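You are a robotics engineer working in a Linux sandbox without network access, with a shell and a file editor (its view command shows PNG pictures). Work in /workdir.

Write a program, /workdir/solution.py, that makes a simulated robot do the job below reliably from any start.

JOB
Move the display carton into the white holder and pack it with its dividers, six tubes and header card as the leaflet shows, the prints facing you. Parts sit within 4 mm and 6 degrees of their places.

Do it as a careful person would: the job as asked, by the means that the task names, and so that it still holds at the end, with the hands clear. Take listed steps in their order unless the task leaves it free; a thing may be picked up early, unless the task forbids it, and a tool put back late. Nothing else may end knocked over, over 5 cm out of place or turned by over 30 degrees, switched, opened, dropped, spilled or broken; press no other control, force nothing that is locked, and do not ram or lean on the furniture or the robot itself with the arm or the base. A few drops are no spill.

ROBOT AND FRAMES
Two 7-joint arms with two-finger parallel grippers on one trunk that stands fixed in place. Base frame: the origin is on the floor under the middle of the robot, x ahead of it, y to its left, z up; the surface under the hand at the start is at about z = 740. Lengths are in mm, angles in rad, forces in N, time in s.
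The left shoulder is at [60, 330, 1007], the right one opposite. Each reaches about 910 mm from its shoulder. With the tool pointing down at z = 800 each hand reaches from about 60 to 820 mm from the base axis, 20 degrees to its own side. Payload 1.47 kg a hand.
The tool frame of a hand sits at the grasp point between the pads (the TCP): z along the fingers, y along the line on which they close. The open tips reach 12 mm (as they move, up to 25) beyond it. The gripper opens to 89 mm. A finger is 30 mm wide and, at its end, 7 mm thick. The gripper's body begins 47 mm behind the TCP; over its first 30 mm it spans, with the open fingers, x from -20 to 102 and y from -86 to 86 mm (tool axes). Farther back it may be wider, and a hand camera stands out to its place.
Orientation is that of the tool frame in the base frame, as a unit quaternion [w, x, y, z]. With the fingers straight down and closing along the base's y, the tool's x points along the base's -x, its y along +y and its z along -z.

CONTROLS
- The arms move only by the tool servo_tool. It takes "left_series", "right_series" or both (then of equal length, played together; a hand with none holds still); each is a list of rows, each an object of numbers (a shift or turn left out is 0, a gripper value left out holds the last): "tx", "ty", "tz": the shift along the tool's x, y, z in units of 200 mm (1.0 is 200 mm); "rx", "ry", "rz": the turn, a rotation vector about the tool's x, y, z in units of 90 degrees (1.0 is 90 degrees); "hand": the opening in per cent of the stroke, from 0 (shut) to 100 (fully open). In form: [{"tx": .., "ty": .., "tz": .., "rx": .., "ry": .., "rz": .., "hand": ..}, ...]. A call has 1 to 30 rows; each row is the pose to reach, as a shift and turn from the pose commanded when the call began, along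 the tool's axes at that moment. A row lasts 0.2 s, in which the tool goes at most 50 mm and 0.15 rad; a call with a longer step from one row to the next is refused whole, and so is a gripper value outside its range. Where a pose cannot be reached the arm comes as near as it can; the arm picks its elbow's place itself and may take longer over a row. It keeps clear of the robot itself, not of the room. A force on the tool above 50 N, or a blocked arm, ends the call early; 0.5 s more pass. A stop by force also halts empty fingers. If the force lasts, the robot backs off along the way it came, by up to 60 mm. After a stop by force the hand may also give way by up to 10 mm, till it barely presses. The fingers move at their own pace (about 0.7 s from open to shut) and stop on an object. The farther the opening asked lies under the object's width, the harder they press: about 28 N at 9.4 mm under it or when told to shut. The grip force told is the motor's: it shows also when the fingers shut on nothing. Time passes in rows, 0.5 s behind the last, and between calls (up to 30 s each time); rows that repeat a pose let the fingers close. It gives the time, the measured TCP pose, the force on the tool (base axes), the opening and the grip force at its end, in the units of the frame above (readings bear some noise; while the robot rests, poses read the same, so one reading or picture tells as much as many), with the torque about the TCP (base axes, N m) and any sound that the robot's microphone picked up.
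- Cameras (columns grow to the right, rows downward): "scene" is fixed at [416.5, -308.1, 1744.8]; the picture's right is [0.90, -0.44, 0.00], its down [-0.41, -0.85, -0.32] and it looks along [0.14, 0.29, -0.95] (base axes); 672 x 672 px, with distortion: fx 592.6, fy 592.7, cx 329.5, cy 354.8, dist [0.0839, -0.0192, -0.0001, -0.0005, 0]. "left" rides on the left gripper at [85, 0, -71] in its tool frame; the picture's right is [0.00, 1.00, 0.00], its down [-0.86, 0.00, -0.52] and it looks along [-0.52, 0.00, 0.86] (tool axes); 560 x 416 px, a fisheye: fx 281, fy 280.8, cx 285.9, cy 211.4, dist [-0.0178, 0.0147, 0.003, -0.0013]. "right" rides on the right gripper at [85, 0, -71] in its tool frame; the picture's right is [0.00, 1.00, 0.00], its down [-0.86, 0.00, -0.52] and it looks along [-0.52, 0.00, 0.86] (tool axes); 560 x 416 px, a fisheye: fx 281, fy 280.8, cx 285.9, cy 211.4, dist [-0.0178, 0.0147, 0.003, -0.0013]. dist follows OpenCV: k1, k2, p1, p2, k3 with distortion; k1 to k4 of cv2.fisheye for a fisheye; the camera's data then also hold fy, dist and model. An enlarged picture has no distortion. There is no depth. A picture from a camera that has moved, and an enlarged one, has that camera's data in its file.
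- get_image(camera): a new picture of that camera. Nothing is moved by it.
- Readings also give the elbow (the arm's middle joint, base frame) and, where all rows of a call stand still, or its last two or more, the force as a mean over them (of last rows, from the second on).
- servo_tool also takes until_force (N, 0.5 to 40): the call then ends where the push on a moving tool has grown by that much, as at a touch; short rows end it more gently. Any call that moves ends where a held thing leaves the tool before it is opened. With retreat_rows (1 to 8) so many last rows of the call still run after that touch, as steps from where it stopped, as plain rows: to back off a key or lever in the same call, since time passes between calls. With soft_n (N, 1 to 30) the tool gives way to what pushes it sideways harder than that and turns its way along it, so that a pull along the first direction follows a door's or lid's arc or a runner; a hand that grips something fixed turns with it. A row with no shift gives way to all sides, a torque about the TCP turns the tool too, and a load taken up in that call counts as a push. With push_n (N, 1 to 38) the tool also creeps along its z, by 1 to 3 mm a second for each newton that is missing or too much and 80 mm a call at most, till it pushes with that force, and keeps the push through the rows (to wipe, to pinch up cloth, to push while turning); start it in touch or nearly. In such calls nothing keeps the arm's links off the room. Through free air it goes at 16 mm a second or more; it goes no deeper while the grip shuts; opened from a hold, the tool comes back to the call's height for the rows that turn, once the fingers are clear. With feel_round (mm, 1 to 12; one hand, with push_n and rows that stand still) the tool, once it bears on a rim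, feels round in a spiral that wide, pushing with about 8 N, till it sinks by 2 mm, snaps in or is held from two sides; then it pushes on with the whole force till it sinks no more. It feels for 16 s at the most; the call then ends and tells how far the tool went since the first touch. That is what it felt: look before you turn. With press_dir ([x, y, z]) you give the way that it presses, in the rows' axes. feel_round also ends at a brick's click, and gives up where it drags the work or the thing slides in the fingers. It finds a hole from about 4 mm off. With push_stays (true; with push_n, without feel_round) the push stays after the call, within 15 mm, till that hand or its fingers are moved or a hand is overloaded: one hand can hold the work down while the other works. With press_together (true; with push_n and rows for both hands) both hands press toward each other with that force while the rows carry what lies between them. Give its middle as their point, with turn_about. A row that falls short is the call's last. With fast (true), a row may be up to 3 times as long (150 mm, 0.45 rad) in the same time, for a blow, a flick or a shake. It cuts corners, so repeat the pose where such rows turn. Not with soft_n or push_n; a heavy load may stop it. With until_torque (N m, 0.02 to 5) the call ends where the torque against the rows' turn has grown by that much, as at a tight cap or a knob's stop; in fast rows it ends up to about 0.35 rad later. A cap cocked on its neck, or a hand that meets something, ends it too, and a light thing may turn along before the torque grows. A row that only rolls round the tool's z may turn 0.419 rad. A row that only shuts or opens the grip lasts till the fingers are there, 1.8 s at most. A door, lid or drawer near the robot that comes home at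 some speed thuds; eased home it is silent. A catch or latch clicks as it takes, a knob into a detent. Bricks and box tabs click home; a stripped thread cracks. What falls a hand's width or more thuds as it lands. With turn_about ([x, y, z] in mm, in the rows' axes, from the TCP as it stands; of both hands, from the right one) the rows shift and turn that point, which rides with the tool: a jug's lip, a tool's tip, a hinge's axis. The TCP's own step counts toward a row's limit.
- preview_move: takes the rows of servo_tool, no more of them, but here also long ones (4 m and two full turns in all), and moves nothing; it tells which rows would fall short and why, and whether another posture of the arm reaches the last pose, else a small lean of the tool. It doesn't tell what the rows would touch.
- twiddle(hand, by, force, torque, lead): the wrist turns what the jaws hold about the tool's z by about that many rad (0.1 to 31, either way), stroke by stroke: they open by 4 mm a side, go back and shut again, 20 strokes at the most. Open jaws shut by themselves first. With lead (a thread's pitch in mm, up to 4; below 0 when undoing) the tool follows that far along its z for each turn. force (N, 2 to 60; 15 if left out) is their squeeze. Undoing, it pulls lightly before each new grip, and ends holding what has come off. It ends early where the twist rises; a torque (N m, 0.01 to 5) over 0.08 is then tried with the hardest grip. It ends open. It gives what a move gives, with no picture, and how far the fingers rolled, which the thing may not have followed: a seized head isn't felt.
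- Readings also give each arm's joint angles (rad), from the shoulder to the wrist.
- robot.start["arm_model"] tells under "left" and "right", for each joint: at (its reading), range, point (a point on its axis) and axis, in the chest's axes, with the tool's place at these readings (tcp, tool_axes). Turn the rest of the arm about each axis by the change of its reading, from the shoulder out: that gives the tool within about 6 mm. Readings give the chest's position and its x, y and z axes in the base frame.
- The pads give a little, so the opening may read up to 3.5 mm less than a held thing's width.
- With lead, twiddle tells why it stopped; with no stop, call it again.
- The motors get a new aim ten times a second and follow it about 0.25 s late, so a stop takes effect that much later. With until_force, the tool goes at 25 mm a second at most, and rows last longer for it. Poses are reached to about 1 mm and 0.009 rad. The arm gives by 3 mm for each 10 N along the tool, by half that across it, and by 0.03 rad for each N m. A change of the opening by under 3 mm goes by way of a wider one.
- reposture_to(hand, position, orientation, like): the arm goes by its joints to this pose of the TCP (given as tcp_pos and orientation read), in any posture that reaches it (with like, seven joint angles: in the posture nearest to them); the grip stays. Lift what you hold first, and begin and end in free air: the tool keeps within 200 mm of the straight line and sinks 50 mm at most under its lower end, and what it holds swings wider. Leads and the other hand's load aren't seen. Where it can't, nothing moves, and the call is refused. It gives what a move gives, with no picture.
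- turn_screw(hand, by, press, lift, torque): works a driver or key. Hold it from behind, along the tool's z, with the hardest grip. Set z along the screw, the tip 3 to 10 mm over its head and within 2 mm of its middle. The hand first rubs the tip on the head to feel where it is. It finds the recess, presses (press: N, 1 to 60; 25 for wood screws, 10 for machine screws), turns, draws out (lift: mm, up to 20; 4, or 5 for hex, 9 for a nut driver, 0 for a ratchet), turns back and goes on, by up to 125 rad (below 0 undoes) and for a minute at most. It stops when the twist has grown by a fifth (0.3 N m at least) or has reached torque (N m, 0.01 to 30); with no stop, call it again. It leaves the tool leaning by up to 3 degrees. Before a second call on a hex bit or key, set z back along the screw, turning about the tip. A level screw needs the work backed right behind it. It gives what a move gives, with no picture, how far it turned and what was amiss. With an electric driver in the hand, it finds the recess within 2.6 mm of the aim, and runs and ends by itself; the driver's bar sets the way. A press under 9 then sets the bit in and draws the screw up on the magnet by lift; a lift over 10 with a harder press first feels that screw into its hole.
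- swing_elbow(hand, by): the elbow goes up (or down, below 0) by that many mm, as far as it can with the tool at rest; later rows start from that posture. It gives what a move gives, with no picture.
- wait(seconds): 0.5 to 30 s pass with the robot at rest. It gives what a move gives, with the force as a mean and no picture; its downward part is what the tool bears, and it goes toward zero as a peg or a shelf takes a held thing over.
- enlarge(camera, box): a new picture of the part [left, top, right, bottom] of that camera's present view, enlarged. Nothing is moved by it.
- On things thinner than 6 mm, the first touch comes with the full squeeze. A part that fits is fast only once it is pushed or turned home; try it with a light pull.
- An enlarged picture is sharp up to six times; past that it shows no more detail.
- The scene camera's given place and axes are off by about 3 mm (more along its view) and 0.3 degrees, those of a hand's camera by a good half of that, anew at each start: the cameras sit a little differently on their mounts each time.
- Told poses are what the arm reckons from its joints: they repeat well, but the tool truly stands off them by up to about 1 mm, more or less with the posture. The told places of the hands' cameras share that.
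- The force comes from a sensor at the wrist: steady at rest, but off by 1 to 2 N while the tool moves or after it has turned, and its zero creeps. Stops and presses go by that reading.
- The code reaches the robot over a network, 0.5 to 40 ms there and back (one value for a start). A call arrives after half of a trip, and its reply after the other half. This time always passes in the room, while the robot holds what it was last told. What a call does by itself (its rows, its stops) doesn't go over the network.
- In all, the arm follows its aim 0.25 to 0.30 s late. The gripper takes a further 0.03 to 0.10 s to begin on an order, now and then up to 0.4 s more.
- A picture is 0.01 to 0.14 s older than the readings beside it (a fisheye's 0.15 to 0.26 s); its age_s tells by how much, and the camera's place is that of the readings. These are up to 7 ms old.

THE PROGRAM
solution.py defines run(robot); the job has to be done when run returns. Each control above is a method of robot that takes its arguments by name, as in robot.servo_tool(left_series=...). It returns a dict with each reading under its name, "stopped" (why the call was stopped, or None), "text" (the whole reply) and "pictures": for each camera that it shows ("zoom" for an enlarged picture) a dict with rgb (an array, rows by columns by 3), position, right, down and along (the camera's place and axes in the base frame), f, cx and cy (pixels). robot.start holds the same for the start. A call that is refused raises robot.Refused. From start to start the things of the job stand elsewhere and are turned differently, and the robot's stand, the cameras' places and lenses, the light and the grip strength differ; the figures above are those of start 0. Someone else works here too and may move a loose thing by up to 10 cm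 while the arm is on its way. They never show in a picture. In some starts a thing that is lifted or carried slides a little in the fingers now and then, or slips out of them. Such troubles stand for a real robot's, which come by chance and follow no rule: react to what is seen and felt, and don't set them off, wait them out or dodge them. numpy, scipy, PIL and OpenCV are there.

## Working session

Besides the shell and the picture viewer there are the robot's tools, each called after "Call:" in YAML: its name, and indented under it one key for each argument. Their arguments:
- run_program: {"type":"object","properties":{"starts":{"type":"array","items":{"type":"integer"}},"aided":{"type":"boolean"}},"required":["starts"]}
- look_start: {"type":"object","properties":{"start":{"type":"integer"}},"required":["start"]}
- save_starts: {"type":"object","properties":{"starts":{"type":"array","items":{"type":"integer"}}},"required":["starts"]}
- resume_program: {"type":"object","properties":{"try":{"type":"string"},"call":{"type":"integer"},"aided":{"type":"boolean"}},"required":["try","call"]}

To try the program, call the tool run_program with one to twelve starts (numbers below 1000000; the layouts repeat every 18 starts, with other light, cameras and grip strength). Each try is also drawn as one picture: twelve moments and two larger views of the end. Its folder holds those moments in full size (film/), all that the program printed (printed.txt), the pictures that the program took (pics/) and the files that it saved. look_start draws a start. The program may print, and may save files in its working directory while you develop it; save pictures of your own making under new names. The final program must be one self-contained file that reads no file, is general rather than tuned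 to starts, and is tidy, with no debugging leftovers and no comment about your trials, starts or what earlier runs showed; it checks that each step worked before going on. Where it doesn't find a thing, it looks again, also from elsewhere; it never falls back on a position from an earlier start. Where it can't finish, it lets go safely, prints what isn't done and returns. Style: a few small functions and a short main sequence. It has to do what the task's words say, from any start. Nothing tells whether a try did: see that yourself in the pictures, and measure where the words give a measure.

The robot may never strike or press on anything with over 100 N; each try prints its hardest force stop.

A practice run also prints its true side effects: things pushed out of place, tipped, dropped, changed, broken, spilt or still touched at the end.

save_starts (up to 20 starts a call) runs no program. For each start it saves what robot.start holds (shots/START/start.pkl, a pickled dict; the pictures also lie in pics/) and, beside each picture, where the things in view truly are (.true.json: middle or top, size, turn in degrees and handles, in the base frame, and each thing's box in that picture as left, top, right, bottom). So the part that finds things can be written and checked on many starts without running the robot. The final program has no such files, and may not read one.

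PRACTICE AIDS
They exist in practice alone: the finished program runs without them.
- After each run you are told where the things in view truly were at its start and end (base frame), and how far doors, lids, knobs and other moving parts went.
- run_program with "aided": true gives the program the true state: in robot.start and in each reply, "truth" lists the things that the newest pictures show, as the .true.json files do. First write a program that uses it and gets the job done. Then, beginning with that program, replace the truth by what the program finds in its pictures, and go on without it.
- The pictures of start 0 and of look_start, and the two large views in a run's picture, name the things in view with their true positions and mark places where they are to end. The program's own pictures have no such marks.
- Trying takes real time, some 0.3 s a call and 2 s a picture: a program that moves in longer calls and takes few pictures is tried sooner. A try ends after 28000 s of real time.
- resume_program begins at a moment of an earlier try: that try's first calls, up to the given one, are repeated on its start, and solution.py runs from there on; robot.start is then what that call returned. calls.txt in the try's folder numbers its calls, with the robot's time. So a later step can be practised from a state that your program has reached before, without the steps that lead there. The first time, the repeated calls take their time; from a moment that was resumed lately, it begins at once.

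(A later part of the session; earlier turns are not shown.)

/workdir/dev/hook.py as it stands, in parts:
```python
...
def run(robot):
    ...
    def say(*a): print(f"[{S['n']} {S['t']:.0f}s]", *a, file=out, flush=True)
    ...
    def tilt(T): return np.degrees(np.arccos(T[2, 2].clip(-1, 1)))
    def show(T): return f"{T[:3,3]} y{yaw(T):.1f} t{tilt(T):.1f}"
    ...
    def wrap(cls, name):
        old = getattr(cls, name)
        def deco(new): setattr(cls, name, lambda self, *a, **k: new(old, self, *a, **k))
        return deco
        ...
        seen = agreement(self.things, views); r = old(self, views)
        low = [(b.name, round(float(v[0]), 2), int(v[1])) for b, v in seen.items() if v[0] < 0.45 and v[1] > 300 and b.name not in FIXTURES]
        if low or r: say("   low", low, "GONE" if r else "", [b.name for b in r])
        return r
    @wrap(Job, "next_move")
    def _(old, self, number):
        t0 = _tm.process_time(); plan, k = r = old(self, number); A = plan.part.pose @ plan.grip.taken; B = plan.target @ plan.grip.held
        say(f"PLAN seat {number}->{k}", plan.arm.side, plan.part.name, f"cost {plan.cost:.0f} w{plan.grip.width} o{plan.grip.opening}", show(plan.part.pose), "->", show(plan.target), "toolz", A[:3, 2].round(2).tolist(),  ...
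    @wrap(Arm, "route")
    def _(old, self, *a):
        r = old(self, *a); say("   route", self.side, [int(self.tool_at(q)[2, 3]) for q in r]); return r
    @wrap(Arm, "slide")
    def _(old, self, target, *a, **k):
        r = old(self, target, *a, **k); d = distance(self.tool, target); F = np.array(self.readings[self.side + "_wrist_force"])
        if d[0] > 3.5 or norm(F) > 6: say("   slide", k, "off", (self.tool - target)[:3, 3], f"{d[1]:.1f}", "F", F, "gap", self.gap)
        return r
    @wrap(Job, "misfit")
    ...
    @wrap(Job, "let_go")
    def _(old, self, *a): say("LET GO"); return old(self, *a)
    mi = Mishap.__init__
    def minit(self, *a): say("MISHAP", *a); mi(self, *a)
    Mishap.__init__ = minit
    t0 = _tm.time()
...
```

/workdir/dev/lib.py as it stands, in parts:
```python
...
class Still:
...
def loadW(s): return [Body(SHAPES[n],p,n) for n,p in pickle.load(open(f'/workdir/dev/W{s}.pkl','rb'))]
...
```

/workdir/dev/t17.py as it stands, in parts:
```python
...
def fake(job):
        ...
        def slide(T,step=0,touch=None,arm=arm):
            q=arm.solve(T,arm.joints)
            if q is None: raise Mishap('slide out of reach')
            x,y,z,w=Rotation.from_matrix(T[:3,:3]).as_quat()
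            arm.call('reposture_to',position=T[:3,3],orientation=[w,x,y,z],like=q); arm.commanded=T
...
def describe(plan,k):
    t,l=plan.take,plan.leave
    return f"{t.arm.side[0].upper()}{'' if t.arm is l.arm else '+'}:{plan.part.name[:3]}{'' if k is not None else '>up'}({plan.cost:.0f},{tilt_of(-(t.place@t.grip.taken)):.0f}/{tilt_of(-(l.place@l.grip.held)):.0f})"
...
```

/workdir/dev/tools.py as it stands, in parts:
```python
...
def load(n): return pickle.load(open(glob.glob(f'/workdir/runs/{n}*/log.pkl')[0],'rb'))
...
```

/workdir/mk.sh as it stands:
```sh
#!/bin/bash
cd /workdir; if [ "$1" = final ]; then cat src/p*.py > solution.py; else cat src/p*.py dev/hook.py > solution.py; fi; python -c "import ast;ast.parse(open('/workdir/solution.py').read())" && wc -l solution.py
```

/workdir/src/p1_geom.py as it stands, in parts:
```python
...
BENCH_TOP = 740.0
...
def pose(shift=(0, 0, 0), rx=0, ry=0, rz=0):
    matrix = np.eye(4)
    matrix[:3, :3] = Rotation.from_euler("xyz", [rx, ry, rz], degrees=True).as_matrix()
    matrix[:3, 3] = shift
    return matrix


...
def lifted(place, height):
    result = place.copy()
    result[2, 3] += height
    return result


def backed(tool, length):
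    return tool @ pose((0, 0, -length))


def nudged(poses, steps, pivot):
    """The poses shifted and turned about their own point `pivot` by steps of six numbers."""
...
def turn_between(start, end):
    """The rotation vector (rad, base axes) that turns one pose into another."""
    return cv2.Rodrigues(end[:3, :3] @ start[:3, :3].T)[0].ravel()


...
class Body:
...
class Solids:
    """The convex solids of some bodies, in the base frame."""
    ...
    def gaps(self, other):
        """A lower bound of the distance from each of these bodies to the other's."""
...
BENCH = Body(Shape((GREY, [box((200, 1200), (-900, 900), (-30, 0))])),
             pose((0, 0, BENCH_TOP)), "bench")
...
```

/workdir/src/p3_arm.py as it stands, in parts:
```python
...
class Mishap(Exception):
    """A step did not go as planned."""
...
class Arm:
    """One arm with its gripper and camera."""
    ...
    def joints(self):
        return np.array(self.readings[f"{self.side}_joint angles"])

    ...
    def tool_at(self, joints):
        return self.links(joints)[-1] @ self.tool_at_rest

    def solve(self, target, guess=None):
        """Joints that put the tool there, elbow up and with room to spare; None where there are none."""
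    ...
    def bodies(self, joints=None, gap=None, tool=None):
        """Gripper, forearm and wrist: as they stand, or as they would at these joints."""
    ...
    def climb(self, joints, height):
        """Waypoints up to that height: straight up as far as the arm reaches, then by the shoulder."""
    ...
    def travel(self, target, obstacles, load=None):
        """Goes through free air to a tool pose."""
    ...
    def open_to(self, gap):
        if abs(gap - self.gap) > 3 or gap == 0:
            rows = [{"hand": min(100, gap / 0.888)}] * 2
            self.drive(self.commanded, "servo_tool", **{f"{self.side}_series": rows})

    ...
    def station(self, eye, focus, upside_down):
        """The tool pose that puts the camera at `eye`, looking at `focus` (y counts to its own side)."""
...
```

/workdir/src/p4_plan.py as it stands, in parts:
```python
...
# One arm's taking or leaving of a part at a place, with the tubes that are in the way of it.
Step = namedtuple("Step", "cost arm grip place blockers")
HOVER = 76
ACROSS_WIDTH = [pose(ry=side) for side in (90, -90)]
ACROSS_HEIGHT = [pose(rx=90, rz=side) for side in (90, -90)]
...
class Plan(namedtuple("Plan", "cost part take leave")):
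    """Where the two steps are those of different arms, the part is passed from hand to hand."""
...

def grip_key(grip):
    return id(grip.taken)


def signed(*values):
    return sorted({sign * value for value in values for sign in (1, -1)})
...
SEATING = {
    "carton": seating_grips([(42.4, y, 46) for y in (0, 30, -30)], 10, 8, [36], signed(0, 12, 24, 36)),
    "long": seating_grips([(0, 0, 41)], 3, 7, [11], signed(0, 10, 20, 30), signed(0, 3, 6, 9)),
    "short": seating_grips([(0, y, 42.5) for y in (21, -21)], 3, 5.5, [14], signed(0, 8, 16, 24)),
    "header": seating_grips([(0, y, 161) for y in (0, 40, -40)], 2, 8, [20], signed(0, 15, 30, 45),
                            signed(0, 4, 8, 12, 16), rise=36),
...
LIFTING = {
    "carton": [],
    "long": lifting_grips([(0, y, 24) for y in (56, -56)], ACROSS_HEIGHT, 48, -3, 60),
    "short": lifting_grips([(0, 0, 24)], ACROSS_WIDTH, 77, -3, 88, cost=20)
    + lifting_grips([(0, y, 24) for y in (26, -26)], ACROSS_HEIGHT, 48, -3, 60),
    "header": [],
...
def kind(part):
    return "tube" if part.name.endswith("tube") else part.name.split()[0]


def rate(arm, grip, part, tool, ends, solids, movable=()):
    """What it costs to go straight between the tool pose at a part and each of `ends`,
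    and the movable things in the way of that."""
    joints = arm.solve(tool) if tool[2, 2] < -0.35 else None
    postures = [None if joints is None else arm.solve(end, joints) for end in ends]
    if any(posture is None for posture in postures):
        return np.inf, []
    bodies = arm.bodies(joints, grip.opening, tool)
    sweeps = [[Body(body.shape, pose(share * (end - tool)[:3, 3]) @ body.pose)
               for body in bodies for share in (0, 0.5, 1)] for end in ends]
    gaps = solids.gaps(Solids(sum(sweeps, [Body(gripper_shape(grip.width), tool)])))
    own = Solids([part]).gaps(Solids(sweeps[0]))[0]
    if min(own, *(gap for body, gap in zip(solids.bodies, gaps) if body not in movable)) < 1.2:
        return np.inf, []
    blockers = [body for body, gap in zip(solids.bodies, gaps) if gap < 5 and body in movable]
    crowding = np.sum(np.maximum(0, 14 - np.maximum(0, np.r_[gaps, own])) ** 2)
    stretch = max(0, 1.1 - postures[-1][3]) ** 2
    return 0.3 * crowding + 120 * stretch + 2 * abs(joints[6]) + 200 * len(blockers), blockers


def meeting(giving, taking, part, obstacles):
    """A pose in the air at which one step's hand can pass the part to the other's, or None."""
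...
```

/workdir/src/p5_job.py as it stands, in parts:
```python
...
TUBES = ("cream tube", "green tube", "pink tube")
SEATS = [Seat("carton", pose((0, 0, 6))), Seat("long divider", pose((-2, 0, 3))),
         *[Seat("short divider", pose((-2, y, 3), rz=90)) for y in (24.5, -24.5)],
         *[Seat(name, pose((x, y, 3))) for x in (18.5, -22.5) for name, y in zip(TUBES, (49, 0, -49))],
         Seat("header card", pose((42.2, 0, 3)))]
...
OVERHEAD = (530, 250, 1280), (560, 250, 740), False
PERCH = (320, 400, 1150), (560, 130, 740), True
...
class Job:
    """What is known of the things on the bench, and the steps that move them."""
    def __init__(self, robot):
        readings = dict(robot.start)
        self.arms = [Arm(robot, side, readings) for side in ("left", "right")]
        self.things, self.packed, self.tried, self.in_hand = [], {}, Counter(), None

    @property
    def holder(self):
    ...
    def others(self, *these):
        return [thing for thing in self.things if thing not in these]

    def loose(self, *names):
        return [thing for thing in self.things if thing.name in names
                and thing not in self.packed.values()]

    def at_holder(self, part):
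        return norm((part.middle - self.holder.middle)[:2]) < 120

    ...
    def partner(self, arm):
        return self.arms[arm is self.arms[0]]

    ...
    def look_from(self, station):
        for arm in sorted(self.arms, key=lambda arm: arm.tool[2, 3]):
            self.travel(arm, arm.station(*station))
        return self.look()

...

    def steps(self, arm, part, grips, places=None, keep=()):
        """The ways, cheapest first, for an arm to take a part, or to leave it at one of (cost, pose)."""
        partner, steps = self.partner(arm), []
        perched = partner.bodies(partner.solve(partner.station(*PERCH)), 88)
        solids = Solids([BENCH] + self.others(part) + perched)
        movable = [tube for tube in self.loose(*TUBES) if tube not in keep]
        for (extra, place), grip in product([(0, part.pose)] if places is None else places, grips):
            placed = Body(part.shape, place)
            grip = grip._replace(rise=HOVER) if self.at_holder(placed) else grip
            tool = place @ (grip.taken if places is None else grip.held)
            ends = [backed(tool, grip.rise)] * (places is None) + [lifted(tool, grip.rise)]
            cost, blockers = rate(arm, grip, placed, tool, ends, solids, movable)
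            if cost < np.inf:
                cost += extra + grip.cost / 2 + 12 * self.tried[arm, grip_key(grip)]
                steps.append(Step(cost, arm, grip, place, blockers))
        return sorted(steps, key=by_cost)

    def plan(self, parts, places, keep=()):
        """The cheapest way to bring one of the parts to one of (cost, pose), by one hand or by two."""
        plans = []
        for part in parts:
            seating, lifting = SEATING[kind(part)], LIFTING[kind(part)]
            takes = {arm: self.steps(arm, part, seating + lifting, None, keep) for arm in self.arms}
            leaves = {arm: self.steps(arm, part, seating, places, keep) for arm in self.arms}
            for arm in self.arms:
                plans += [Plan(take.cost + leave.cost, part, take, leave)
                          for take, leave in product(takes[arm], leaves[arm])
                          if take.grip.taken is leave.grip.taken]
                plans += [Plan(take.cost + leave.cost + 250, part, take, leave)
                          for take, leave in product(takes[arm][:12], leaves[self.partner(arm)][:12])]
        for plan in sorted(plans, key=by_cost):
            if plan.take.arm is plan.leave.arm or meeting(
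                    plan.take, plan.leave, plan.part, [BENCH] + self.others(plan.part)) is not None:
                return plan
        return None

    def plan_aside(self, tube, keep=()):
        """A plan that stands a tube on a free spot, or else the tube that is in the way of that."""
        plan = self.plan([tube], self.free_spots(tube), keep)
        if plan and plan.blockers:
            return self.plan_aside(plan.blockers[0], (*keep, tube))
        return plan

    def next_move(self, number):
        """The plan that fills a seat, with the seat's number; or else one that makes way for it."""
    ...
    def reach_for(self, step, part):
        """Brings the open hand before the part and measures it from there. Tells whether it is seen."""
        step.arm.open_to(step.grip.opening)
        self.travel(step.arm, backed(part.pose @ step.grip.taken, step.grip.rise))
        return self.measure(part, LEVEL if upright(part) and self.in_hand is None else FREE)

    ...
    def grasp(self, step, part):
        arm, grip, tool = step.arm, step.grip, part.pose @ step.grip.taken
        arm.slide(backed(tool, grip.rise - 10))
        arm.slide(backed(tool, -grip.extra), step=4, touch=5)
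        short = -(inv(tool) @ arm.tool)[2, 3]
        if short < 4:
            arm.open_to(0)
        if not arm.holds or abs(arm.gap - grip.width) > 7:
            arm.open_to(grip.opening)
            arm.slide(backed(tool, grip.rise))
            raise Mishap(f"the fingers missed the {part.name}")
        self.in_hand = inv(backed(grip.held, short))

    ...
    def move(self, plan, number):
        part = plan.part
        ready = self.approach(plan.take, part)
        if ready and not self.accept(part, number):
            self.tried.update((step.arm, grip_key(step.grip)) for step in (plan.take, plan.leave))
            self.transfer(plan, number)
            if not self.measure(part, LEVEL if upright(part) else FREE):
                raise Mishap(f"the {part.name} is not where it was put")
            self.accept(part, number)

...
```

```bash
cd /workdir; python - <<'E'
p='/workdir/src/p5_job.py'; s=open(p).read()
a=s.index("    def steps(self"); b=s.index("    def plan_aside(")
s=s[:a]+'''    def steps(self, arm, part, grips, places=None, keep=()):
        """The ways, cheapest first, for an arm to take a part, or to leave it at one of (cost, pose)."""
        solids, steps = Solids([BENCH] + self.others(part) + self.perched[self.partner(arm)]), []
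        movable = [tube for tube in self.loose(*TUBES) if tube not in keep]
        for (extra, place), grip in product([(0, part.pose)] if places is None else places, grips):
            placed = Body(part.shape, place)
            rise = HOVER if self.at_holder(placed) else grip.rise
            tool = place @ (grip.taken if places is None else grip.held)
            ends = [backed(tool, rise)] * (places is None) + [lifted(tool, rise)]
            cost, blockers = rate(arm, grip, placed, tool, ends, solids, movable)
            if cost < np.inf:
                cost += extra + grip.cost / 2 + 12 * self.tried[arm, id(grip)]
                steps.append(Step(cost, arm, grip, place, rise, blockers))
        return sorted(steps, key=by_cost)

    def plans_by_one_hand(self, arm, part, places, keep):
        return [Plan(take.cost + leave.cost, part, take, leave)
                for take in self.steps(arm, part, SEATING[kind(part)], None, keep)
                for leave in self.steps(arm, part, [take.grip], places, keep)]

    def plans_by_two_hands(self, arm, part, places, keep):
        takes = self.steps(arm, part, LIFTING[kind(part)] + SEATING[kind(part)], None, keep)
        leaves = takes and self.steps(self.partner(arm), part, SEATING[kind(part)], places, keep)
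        return [Plan(take.cost + leave.cost + PASSING_COST, part, take, leave)
                for take, leave in product(takes[:16], leaves[:16])]

    def plan(self, parts, places, keep=()):
        """The cheapest way to bring one of the parts to one of (cost, pose)."""
        plans = []
        for source in (self.plans_by_one_hand, self.plans_by_two_hands):
            if all(plan.cost > PASSING_COST for plan in plans):
                plans += [plan for part, arm in product(parts, self.arms)
                          for plan in source(arm, part, places, keep)]
        for plan in sorted(plans, key=by_cost):
            if plan.take.arm is plan.leave.arm or meeting(
                    plan.take, plan.leave, plan.part, [BENCH] + self.others(plan.part)) is not None:
                return plan
        return None

'''+s[b:]
s=s.replace("step.grip.rise","step.rise").replace("backed(tool, grip.rise - 10)","backed(tool, step.rise - 10)").replace("arm.slide(backed(tool, grip.rise))","arm.slide(backed(tool, step.rise))")
s=s.replace("grip_key(step.grip)","id(step.grip)")
s=s.replace('''Counter(), None
''','''Counter(), None
        self.perched = {arm: arm.bodies(arm.solve(arm.station(*PERCH)), 88) for arm in self.arms}
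''')
open(p,'w').write(s)
p='/workdir/src/p4_plan.py'; s=open(p).read()
s=s.replace('''def grip_key(grip):
    return id(grip.taken)


''','').replace('"cost arm grip place blockers"','"cost arm grip place rise blockers"').replace("HOVER = 76\n","HOVER, PASSING_COST = 76, 250\n")
open(p,'w').write(s)
E
cd dev; cat > t27.py <<'E'
exec(open('t17.py').read())
job=Job(Still(42)); job.things=loadW(42); fake(job)
r0=Arm.route
def route(self,end,obst,load):
    try: return r0(self,end,obst,load)
    except Mishap:
        sol=Solids(obst)
        for nm,q in (('start',self.joints),('end',end)):
            g=sol.gaps(Solids(self.bodies(q,self.gap)+([Body(load.shape,self.tool_at(q)@inv(self.tool)@load.pose)] if load else []))); print(nm,self.side,self.tool_at(q)[:3,3],q,obst[g.argmin()].name,g.min())
            print([self.tool_at(c)[:3,3].round() for c in self.climb(q,1000)])
        raise
Arm.route=route
for st in (OVERHEAD,PERCH): job.look_from(st)
for n in range(len(SEATS)):
    for _ in range(6):
        t0=time.time(); plan,k=job.next_move(n); print(describe(plan,k),plan.part.pose[:3,3],round(time.time()-t0,1)); job.move(plan,k)
        if n in job.packed: break
E
python t27.py 2>&1 | tail -22
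```

```text
R:gre>up(18,0/0) [537.49  31.99 745.57] 7.0
L:car(5,1/0) [443.43 306.83 739.76] 1.2
L:lon(124,9/0) [700.   268.33 745.56] 2.2
L:sho(107,0/0) [648.2  223.18 745.66] 2.3
L:sho(108,0/0) [647.68 315.12 745.27] 1.0
R:cre(5,10/10) [441.73   8.1  740.  ] 2.9
L:gre(7,0/0) [325.35 120.28 740.04] 2.6
R:pin(9,10/10) [457.46 -72.46 740.  ] 2.3
R:cre(15,0/0) [ 483.67 -294.6   740.  ] 1.4
R:gre(25,10/10) [ 752.95 -248.08  740.  ] 0.7
R+:pin(284,8/0) [683.76 -60.68 756.38] 3.6
L:hea(38,16/15) [750.85 268.91 745.66] 4.3
```

```bash
cd /workdir; python - <<'E'
p='/workdir/src/p4_plan.py'; s=open(p).read()
s=s.replace('''    stretch = max(0, 1.1 - postures[-1][3]) ** 2
    return 0.3 * crowding + 120 * stretch + 2 * abs(joints[6]) + 200 * len(blockers), blockers
''','''    strain = (120 * max(0, 1.1 - postures[-1][3]) ** 2 + 2 * abs(joints[6])
              + 0.06 * max(0, -arm.sign * tool[1, 3]))
    return 0.3 * crowding + strain + 200 * len(blockers), blockers
''')
open(p,'w').write(s)
p='/workdir/dev/hook.py'; s=open(p).read()
a=s.index('        t0 = _tm.process_time(); plan, k'); b=s.index('    @wrap(Arm, "route")')
s=s[:a]+'''        t0 = _tm.process_time(); plan, k = r = old(self, number); t, l = plan.take, plan.leave; A = t.place @ t.grip.taken; B = l.place @ l.grip.held
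        say(f"PLAN {number}->{k}", t.arm.side[0].upper() + ("" if t.arm is l.arm else "+"), plan.part.name, f"c{plan.cost:.0f} w{t.grip.width}", show(t.place), "" if k is not None else "-> " + show(l.place), f"lean {tilt(-A):.0f}/{tilt(-B):.0f}", f"cpu {_tm.process_time()-t0:.0f}"); return r
    @wrap(Job, "grasp")
    def _(old, self, step, part):
        old(self, step, part); say("   grasp", step.arm.side, "gap", step.arm.gap, "extra", round((inv(step.grip.held) @ inv(self.in_hand))[2, 3], 1), "F", step.arm.readings[step.arm.side + "_wrist_force"])
    import json as _js, os as _os, random as _rd
    cfg = _js.load(open("/workdir/dev/cfg.json")); dropped = Counter(); say("cwd", _os.getcwd(), cfg)
    @wrap(Job, "carry")
    def _(old, self, arm, part, place):
        if _rd.random() < cfg.get("drop", {}).get(kind(part), 0) and not dropped[part.name]:
            dropped[part.name] += 1; a, b = arm.tool, place @ inv(self.in_hand); f = _rd.uniform(*cfg.get("where", [0, 1]))
            mid = nudged(a, np.r_[f * (b - a)[:3, 3], f * np.degrees(turn_between(a, b))], np.zeros(3))
            low = min(c[:, 2].min() for c in Solids([Body(part.shape, mid @ self.in_hand)]).corners)
            try: self.travel(arm, lifted(mid, BENCH_TOP + 140 - low), part)
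            except Mishap: return old(self, arm, part, place)
            say("FORCED DROP", part.name, round(f, 2)); arm.open_to(arm.gap + 6); arm.open_to(0); raise Mishap("practice drop")
        return old(self, arm, part, place)
'''+s[b:]
s=s.replace('''    def _(old, self, *a): say("LET GO"); return old(self, *a)
''','''    def _(old, self, *a): say("LET GO"); return old(self, *a)
    @wrap(Job, "put_away")
    def _(old, self, *a): say("PUT AWAY"); return old(self, *a)
''')
open(p,'w').write(s)
E
echo '{}' > dev/cfg.json; cat > dev/sum.sh <<'E'
#!/bin/bash
# summary of runs: sum.sh 012 [pattern]
for d in /workdir/runs/$1*; do echo "== $(basename $d)"; grep -E "${2:-MISHAP|FAIL|FORCED|GONE|END|PUT AWAY|REFUSED|Error|\+ }" $d/dbg.txt | sed 's/the commanded pose is now the measured one//; s/  */ /g' | cut -c1-${W:-150} | head -n ${N:-40}; done
E
chmod +x dev/sum.sh; ./mk.sh
```

```text
1499 solution.py
```

Call:
run_program:
  starts: [61,69,64,55]
  aided: true

```text
start 61: the program ran to its end; ended at 1330 s after 779 calls; force stops 0; side effects: none; picture: runs/012_start61/film.png
truly, at the start (base frame, mm): display carton middle [486.0, 142.0, 773.0], turned 153.0 degrees; long divider middle [700.0, 220.0, 770.0], turned -90.0 degrees; short divider middle [648.0, 266.0, 770.0], turned -90.0 degrees; short divider middle [648.0, 174.0, 770.0], turned -90.0 degrees; display tube middle [774.0, -109.0, 749.0], turned -87.0 degrees; display tube middle [486.0, -91.0, 799.0], turned -3.0 degrees; display tube middle [767.0, -364.0, 749.0], turned 91.0 degrees; display tube middle [485.0, -326.0, 749.0], turned 77.0 degrees; display tube middle [571.0, -84.0, 805.0], turned -4.0 degrees; display tube middle [467.0, -382.0, 799.0],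 turned -30.0 degrees; header card middle [753.0, 220.0, 831.0], turned -90.0 degrees
truly, at the end (base frame, mm): display carton middle [607.0, -51.0, 779.0], turned -90.0 degrees; long divider middle [606.0, -50.0, 773.0], turned -90.0 degrees; short divider middle [606.0, -75.0, 773.0], turned 0.0 degrees; short divider middle [605.0, -26.0, 773.0], turned 0.0 degrees; display tube middle [585.0, -2.0, 808.0], turned 90.0 degrees; display tube middle [626.0, -1.0, 808.0], turned 90.0 degrees; display tube middle [626.0, -51.0, 808.0], turned 90.0 degrees; display tube middle [585.0, -50.0, 808.0], turned -90.0 degrees; display tube middle [585.0, -100.0, 808.0], turned 90.0 degrees; display tube middle [626.0, -99.0, 808.0], turned 90.0 degrees; header card middle [648.0, -51.0, 834.0], turned -90.0 degrees
carton: the carton slipped out
carton: no clear way
carton: no clear way
carton: stopped (right hand): the held thing left the tool; the commanded pose is now the measured one
carton: the carton is not steady in the hand
carton: the carton does not go in
cream tube: stopped (left hand): the held thing left the tool; the commanded pose is now the measured one
cream tube: stopped (right hand): the held thing left the tool; the commanded pose is now the measured one
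The display is packed.

start 69: the program ran to its end; ended at 810 s after 487 calls; force stops 0; side effects: none; picture: runs/012_start69/film.png
truly, at the start (base frame, mm): display carton middle [534.0, 382.0, 773.0], turned -147.0 degrees; long divider middle [750.0, 270.0, 770.0], turned -90.0 degrees; short divider middle [698.0, 316.0, 770.0], turned -90.0 degrees; short divider middle [698.0, 224.0, 770.0], turned -90.0 degrees; display tube middle [598.0, 194.0, 749.0], turned -172.0 degrees; display tube middle [780.0, -11.0, 799.0], turned 12.0 degrees; display tube middle [545.0, -89.0, 799.0], turned 32.0 degrees; display tube middle [657.0, -101.0, 768.0], turned -151.0 degrees; display tube middle [663.0, -470.0, 749.0], turned 4.0 degrees; display tube middle [500.0, -293.0, 799.0], turned -73.0 degrees; header card middle [803.0, 270.0, 831.0], turned -90.0 degrees
truly, at the end (base frame, mm): display carton middle [658.0, 1.0, 779.0], turned -90.0 degrees; long divider middle [657.0, 0.0, 773.0], turned -90.0 degrees; short divider middle [656.0, -24.0, 773.0], turned 0.0 degrees; short divider middle [657.0, 25.0, 773.0], turned 0.0 degrees; display tube middle [636.0, 49.0, 808.0], turned 90.0 degrees; display tube middle [677.0, 50.0, 808.0], turned 90.0 degrees; display tube middle [678.0, -1.0, 808.0], turned 89.0 degrees; display tube middle [636.0, 0.0, 808.0], turned -90.0 degrees; display tube middle [636.0, -48.0, 808.0], turned -90.0 degrees; display tube middle [676.0, -48.0, 808.0], turned 90.0 degrees; header card middle [702.0, 2.0, 834.0], turned -90.0 degrees
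pink tube: it found no way there; nothing moved
The display is packed.

start 64: the program ran to its end; ended at 667 s after 416 calls; force stops 0; side effects: none; picture: runs/012_start64/film.png
truly, at the start (base frame, mm): display carton middle [425.0, 144.0, 773.0], turned -146.0 degrees; long divider middle [700.0, 220.0, 770.0], turned -90.0 degrees; short divider middle [648.0, 266.0, 770.0], turned -90.0 degrees; short divider middle [648.0, 174.0, 770.0], turned -90.0 degrees; display tube middle [774.0, -122.0, 749.0], turned -8.0 degrees; display tube middle [776.0, -362.0, 799.0], turned 32.0 degrees; display tube middle [438.0, -51.0, 799.0], turned -145.0 degrees; display tube middle [562.0, -144.0, 805.0], turned -71.0 degrees; display tube middle [595.0, -42.0, 805.0], turned 36.0 degrees; display tube middle [652.0, -487.0, 799.0], turned -54.0 degrees; header card middle [753.0, 220.0, 831.0], turned -90.0 degrees
truly, at the end (base frame, mm): display carton middle [607.0, -49.0, 779.0], turned -90.0 degrees; long divider middle [605.0, -49.0, 773.0], turned -90.0 degrees; short divider middle [605.0, -73.0, 773.0], turned 0.0 degrees; short divider middle [605.0, -24.0, 773.0], turned 0.0 degrees; display tube middle [584.0, 0.0, 808.0], turned -90.0 degrees; display tube middle [626.0, -1.0, 808.0], turned 90.0 degrees; display tube middle [626.0, -48.0, 808.0], turned -90.0 degrees; display tube middle [585.0, -49.0, 808.0], turned 90.0 degrees; display tube middle [625.0, -97.0, 808.0], turned 90.0 degrees; display tube middle [585.0, -98.0, 808.0], turned 90.0 degrees; header card middle [648.0, -49.0, 834.0], turned -90.0 degrees
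The display is packed.

start 55: the program ran to its end; ended at 675 s after 422 calls; force stops 0; side effects: none; picture: runs/012_start55/film.png
truly, at the start (base frame, mm): display carton middle [467.0, 220.0, 773.0], turned 148.0 degrees; long divider middle [700.0, 170.0, 770.0], turned -90.0 degrees; short divider middle [648.0, 216.0, 770.0], turned -90.0 degrees; short divider middle [648.0, 124.0, 770.0], turned -90.0 degrees; display tube middle [530.0, -376.0, 799.0], turned -143.0 degrees; display tube middle [641.0, -92.0, 805.0], turned 85.0 degrees; display tube middle [397.0, -98.0, 799.0], turned 12.0 degrees; display tube middle [708.0, -165.0, 750.0], turned 4.0 degrees; display tube middle [774.0, -281.0, 799.0], turned 82.0 degrees; display tube middle [412.0, -379.0, 799.0], turned 35.0 degrees; header card middle [753.0, 170.0, 831.0], turned -90.0 degrees
truly, at the end (base frame, mm): display carton middle [607.0, -100.0, 779.0], turned -90.0 degrees; long divider middle [605.0, -100.0, 773.0], turned -90.0 degrees; short divider middle [606.0, -124.0, 773.0], turned 0.0 degrees; short divider middle [605.0, -76.0, 773.0], turned 0.0 degrees; display tube middle [626.0, -50.0, 808.0], turned -90.0 degrees; display tube middle [585.0, -51.0, 808.0], turned 90.0 degrees; display tube middle [626.0, -100.0, 808.0], turned 90.0 degrees; display tube middle [585.0, -100.0, 808.0], turned 90.0 degrees; display tube middle [585.0, -149.0, 808.0], turned 90.0 degrees; display tube middle [627.0, -149.0, 808.0], turned 90.0 degrees; header card middle [651.0, -99.0, 834.0], turned -90.0 degrees
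green tube: it found no way there; nothing moved
The display is packed.
```

```bash
cd /workdir; dev/sum.sh 012; grep cwd runs/012_start55/dbg.txt; sed -n '/PLAN 0->0/,/PLAN 1->1/p' runs/012_start61/dbg.txt | grep -v "route\|see#.*tube" | sed 's/  */ /g' | cut -c1-170 | head -70
```

```text
== 012_start55
[266 439s] PLAN 8->8 R+ green tube c302 w31 [ 714.3 -223.6 756.5] y92.9 t96.6 lean 11/0 cpu 2
[306 498s] REFUSED reposture_to it found no way there; nothing moved
[306 498s] MISHAP it found no way there; nothing moved
[306 498s] PUT AWAY
[422 675s] END wall 778 cpu 139
== 012_start61
[75 152s] see#36 carton FAIL [0.58, 0.54, 0.84, 0.81, 0.98, 0.9] [615.6 -39.3 776. ] y-0.3 t34.3 moved 52.4/33.7 ERR[-9.7 7.6 24.3] y0.7 t34.3
[75 152s] MISHAP the carton slipped out
[76 156s] MISHAP stopped in row 1 (left hand): the held thing left the tool; 
[106 198s] REFUSED reposture_to it found no way there; nothing moved
[106 198s] MISHAP it found no way there; nothing moved
[106 198s] PUT AWAY
[106 198s] MISHAP no clear way
[109 212s] MISHAP no clear way
[123 232s] see#39 carton FAIL [0.51, 0.5] [616.2 -44. 950.9] y-179.9 t26.6 moved 1.5/2.1 ERR[ -6.4 5.3 193.4] y-178.9 t16.6
[140 266s] MISHAP stopped (right hand): the held thing left the tool; 
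[152 283s] see#42 carton FAIL [0.84, 0.81] [608.2 -53.8 819.7] y179.3 t1.2 moved 2.7/1.6 ERR[-5.1 8.4 57.7] y-16.7 t1.2
[172 318s] see#45 carton FAIL [0.93, 0.92, 1.0, 0.75, 0.99, 0.83] [610.5 -46.1 822.5] y-0.1 t3.2 moved 2.5/2.6 ERR[ 1.6 -4. -20.6] y-0.1 t2.2
[175 322s] see#46 carton FAIL [0.94, 0.92, 0.99, 0.77, 0.86, 0.77] [610.7 -46.5 822.3] y-0.1 t3.5 moved 2.5/2.9 ERR[ 1.7 -4.2 -20.7] y-0.1 t2.5
[178 326s] see#47 carton FAIL [0.92, 0.92, 0.96, 0.73, 0.96, 0.8] [610.9 -46.3 820.7] y179.9 t3.3 moved 2.9/179.8 ERR[ 2. -4.5 -22.4] y179.9 t2.3
[181 331s] see#48 carton FAIL [0.93, 0.93, 0.88, 0.67, 0.97, 0.74] [609.2 -46.5 822.1] y-0.4 t2.3 moved 1.7/1.6 ERR[ 0.9 -4.6 -20.9] y-0.4 t1.3
[181 331s] MISHAP the carton is not steady in the hand
[181 331s] PUT AWAY
[264 491s] MISHAP the carton does not go in
[264 491s] PUT AWAY
[303 564s] MISHAP the carton does not go in
[319 589s] see#66 carton FAIL [0.77, 0.84] [430.2 268.2 810.4] y-133.8 t6.8 moved 4.4/179.1 ERR[ 5.2 -4.3 70.2] y-179.8 t6.8
[457 798s] PLAN 5->5 R+ green tube c281 w31 [ 708.9 -364.7 755.7] y1.4 t97.8 lean 8/1 cpu 6
[535 929s] PLAN 7->7 R+ cream tube c273 w31 [ 716. -111.2 756.9] y-176.6 t97.9 lean 7/1 cpu 4
[569 989s] MISHAP stopped (left hand): the held thing left the tool; 
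[570 990s] MISHAP stopped in row 1 (left hand): the held thing left the tool; 
[582 1008s] low [('cream tube', 0.05, 7341)] GONE ['cream tube']
[582 1008s] PLAN 7->7 R+ cream tube c275 w31 [ 391.1 -185.3 755. ] y94.3 t97.2 lean 8/1 cpu 4
[597 1037s] MISHAP stopped (right hand): the held thing left the tool; 
[610 1055s] low [('cream tube', 0.0, 13583)] GONE ['cream tube']
[610 1055s] PLAN 7->7 R+ cream tube c275 w31 [ 343.6 -183.2 755.7] y176.8 t97.8 lean 7/1 cpu 3
[657 1130s] PLAN 8->8 R+ green tube c282 w38 [ 541.3 -338.8 756. ] y-13.7 t97.5 lean 8/1 cpu 4
[779 1330s] END wall 1373 cpu 272
== 012_start64
[271 438s] PLAN 7->7 R+ cream tube c295 w31 [ 769.5 -178.7 756.2] y83.2 t97.5 lean 19/0 cpu 2
[416 666s] END wall 767 cpu 137
== 012_start69
[19 25s] see#5 rack FAIL [0.5] [ 684. -709.8 740.3] y-34.1 t0.3 moved 1232.8/34.1 
[19 25s] see#6 rack FAIL [0.51] [ 655. -703.1 739.9] y-32.4 t0.0 moved 1212.8/32.4 
[22 56s] PLAN 0->None R+ green tube c299 w38 [ 688.2 -149.4 756. ] y-59.1 t77.8 -> [413.2 1.6 738.9] y45.0 t0.0 lean 14/0 cpu 10
[189 317s] low [('pink tube', 0.25, 2811)] GONE ['pink tube']
[189 317s] see#51 pink tube FAIL [0.91, 0.98] [ 680.8 -471.4 748.8] y-161.0 t84.9 moved 1056.4/172.4 ERR[-37.4 -21.4 5.1] y-75.0 t-13.1
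[268 448s] PLAN 7->7 L+ cream tube c281 w31 [608.4 136.7 756.4] y97.2 t97.6 lean 9/10 cpu 4
[281 472s] low [('pink tube', 0.02, 1335)] GONE ['pink tube']
[281 472s] PLAN 7->7 L+ cream tube c281 w31 [606.7 135.4 758.8] y97.4 t97.6 lean 11/10 cpu 5
[352 594s] PLAN 9->9 R+ pink tube c294 w31 [ 661.8 -411.6 754.9] y-86.8 t96.9 lean 8/0 cpu 2
[393 664s] REFUSED reposture_to it found no way there; nothing moved
[393 664s] MISHAP it found no way there; nothing moved
[393 664s] PUT AWAY
[487 810s] END wall 898 cpu 172
[0 0s] cwd /workdir/runs/012_start55 {}
[50 116s] PLAN 0->0 L carton c10 w10 [486.3 143.3 740.1] y-117.5 t0.4 lean 12/12 cpu 1
[59 132s] see#35 carton ok [1.38, 1.2] [485.8 142.9 740.1] y-117.4 t0.4 moved 0.6/0.1 ERR[-0.3 0.8 0.1] y-0.4 t0.4
[62 134s] misfit 0 56.60
[65 141s] grasp left gap 9.6 extra 0.2 F [0.0, 0.0, 0.0]
[72 151s] sound: thud
[75 152s] see#36 carton FAIL [0.58, 0.54, 0.84, 0.81, 0.98, 0.9] [615.6 -39.3 776. ] y-0.3 t34.3 moved 52.4/33.7 ERR[-9.7 7.6 24.3] y0.7 t34.3
[75 152s] MISHAP the carton slipped out
[75 152s] LET GO
[76 156s] stopped: stopped in row 1 (left hand): the held thing left the tool; the commanded pose is now the measured one
[76 156s] MISHAP stopped in row 1 (left hand): the held thing left the tool; the commanded pose is now the measured one
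[76 156s] SURVEY
[89 173s] see#37 carton ok [1.16, 1.27] [615.9 -39.5 767.5] y-179.1 t27.6 moved 7.5/177.9 ERR[-6.1 7.9 17.7] y-178.1 t27.6
[89 173s] PLAN 0->0 R carton c7 w10 [615.9 -39.5 767.5] y-179.1 t27.6 lean 28/12 cpu 1
[96 183s] see#38 carton ok [1.15, 1.06, 0.99, 0.94, 1.02, 1.02] [619.1 -42.9 765. ] y-179.2 t28.8 moved 4.8/1.5 ERR[-3.6 4.9 14.9] y-178.2 t28.8
[99 187s] misfit 0 29.99
[102 194s] grasp right gap 10.3 extra 0.1 F [-2.5, -0.9, 1.5]
[106 198s] REFUSED reposture_to it found no way there; nothing moved
[106 198s] MISHAP it found no way there; nothing moved
[106 198s] PUT AWAY
[106 198s] MISHAP no clear way
[106 198s] LET GO
[107 208s] slide {'step': 5, 'touch': 4} off [-0.2 -0.4 57. ] 0.1 F [-0.3 0.2 0.6] gap 6.0
[109 212s] SURVEY
[109 212s] MISHAP no clear way
[109 212s] LET GO
[110 215s] SURVEY
[123 232s] low [('carton', 0.3, 67156)] []
[123 232s] see#39 carton FAIL [0.51, 0.5] [616.2 -44. 950.9] y-179.9 t26.6 moved 1.5/2.1 ERR[ -6.4 5.3 193.4] y-178.9 t16.6
[123 232s] see#40 carton ok [1.36, 1.34] [610.4 -53.2 740.9] y178.4 t0.1 moved 961.5/178.4 ERR[ 2.4 -2.1 -13.1] y179.4 t-9.9
[123 232s] PLAN 0->0 R carton c7 w10 [610.4 -53.2 740.9] y178.4 t0.1 lean 0/1 cpu 2
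[130 247s] see#41 carton ok [1.16, 1.15, 0.99, 0.93, 0.99, 0.93] [610.6 -53.3 740.9] y178.1 t0.1 moved 0.3/0.2 ERR[ 2.6 -2.3 -13.1] y179.1 t-9.9
[133 251s] low [('pink tube', 0.43, 464)] []
[133 251s] misfit 0 29.71
[136 257s] grasp right gap 6.7 extra 0.3 F [-0.2, 0.1, 1.2]
[140 266s] stopped: stopped (right hand): the held thing left the tool; the commanded pose is now the measured one
[140 266s] sound: thud
[140 266s] MISHAP stopped (right hand): the held thing left the tool; the commanded pose is now the measured one
[140 266s] LET GO
[140 266s] SURVEY
[152 283s] see#42 carton FAIL [0.84, 0.81] [608.2 -53.8 819.7] y179.3 t1.2 moved 2.7/1.6 ERR[-5.1 8.4 57.7] y-16.7 t1.2
[152 283s] see#43 carton ok [1.23, 1.14, 1.33, 1.27] [620.2 -52.7 740.7] y-163.9 t0.2 moved 967.5/163.9 ERR[ 6.2 9.2 -21.3] y0.1 t0.2
[152 283s] PLAN 0->0 R carton c12 w10 [620.2 -52.7 740.7] y-163.9 t0.2 lean 0/1 cpu 1
[159 298s] see#44 carton ok [1.04, 1.03, 0.96, 0.89, 0.99, 0.89] [620.1 -52.8 740.7] y-163.9 t0.2 moved 0.2/0.1 ERR[ 6. 9.1 -21.3] y0.1 t0.2
[162 302s] misfit 0 27.30
[165 308s] grasp right gap 10.1 extra 0.0 F [0.4, 0.0, 0.1]
[172 318s] see#45 carton FAIL [0.93, 0.92, 1.0, 0.75, 0.99, 0.83] [610.5 -46.1 822.5] y-0.1 t3.2 moved 2.5/2.6 ERR[ 1.6 -4. -20.6] y-0.1 t2.2
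[175 322s] see#46 carton FAIL [0.94, 0.92, 0.99, 0.77, 0.86, 0.77] [610.7 -46.5 822.3] y-0.1 t3.5 moved 2.5/2.9 ERR[ 1.7 -4.2 -20.7] y-0.1 t2.5
[178 326s] see#47 carton FAIL [0.92, 0.92, 0.96, 0.73, 0.96, 0.8] [610.9 -46.3 820.7] y179.9 t3.3 moved 2.9/179.8 ERR[ 2. -4.5 -22.4] y179.9 t2.3
[181 331s] see#48 carton FAIL [0.93, 0.93, 0.88, 0.67, 0.97, 0.74] [609.2 -46.5 822.1] y-0.4 t2.3 moved 1.7/1.6 ERR[ 0.9 -4.6 -20.9] y-0.4 t1.3
[181 331s] MISHAP the carton is not steady in the hand
[181 331s] PUT AWAY
[187 340s] see#49 carton ok [1.06, 1.03, 0.87, 0.55, 0.98, 0.82] [430.8 272.2 819.1] y0.1 t2.6 moved 3.7/2.4 ERR[ -1.4 -8.1 -17. ] y0.1 t2.6
[191 345s] see#50 carton ok [1.05, 0.99, 1.03, 0.73, 0.96, 0.63] [432.8 271.2 815.4] y0.1 t0.6 moved 0.4/0.6 ERR[ -1.1 -8.5 -15.6] y0.1 t-1.4
[195 359s] LET GO
[196 360s] slide {'step': 8} off [ 0.2 -3. -51.7] 0.1 F [ 0. 0.1 -0.1] gap 35.5
[196 360s] SURVEY
[209 379s] see#51 carton ok [1.45, 1.32] [436.9 269.9 739.9] y-0.2 t0.4 moved 4.6/0.5 ERR[ 0.6 -7.2 -0.1] y-0.2 t0.4
[209 379s] PLAN 0->0 L carton c12 w10 [436.9 269.9 739.9] y-0.2 t0.4 lean 12/12 cpu 2
[215 391s] see#52 carton ok [1.36, 1.03] [436.3 269. 739.9] y-0.2 t0.4 moved 1.0/0.0 ERR[ 0.1 -8. -0.1] y-0.2 t0.4
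[218 393s] misfit 0 90.12
[221 399s] grasp left gap 9.6 extra 0.2 F [-0.2, 0.0, 0.0]
[229 410s] see#53 carton ok [1.2, 0.97, 0.91, 0.78, 0.97, 0.85] [607.3 -48.8 822.7] y-0.1 t1.1 moved 0.8/0.5 ERR[ 0.7 -8.7 -0.3] y-0.1 t0.1
[231 420s] slide {'step': 2.5, 'touch': 8} off [-0. -0.4 21. ] 0.2 F [ 0.1 0.1 -0.3] gap 10.1
[235 424s] see#54 carton ok [1.17, 0.96, 0.96, 0.78, 1.0, 0.92] [606.9 -46.8 823.8] y-0.2 t0.6 moved 1.6/0.5 ERR[-0.2 -8.1 6.8] y-0.2 t-0.4
[237 434s] slide {'step': 2.5, 'touch': 8} off [-0.1 -0.8 17.5] 0.1 F [-0.1 -0.2 -0.2] gap 10.1
[241 437s] see#55 carton ok [1.05, 0.91, 0.99, 0.94, 0.99, 0.85] [604.9 -45.1 820.4] y-0.3 t1.8 moved 1.8/2.3 ERR[-1.2 -8.6 3.4] y-0.3 t-3.2
[245 443s] see#56 carton ok [1.05, 0.89, 0.93, 0.77, 0.91, 0.81] [608. -48.5 821.7] y0.1 t1.7 moved 0.5/0.9 ERR[-0.9 -8.8 3.7] y0.1 t-3.3
[247 454s] slide {'step': 2.5, 'touch': 8} off [ 0.3 0.5 13.5] 0.7 F [-0.6 0.3 0.6] gap 10.1
[251 458s] see#57 carton ok [1.06, 0.92, 1.02, 0.96, 0.98, 0.9] [607.4 -47.8 822.3] y0.0 t1.5 moved 0.8/1.3 ERR[-0.4 -8. 3.3] y0.0 t-2.5
[253 469s] slide {'step': 2.5, 'touch': 8} off [ 0.1 0.7 14.9] 0.4 F [ 0. -0.2 0.4] gap 10.1
```

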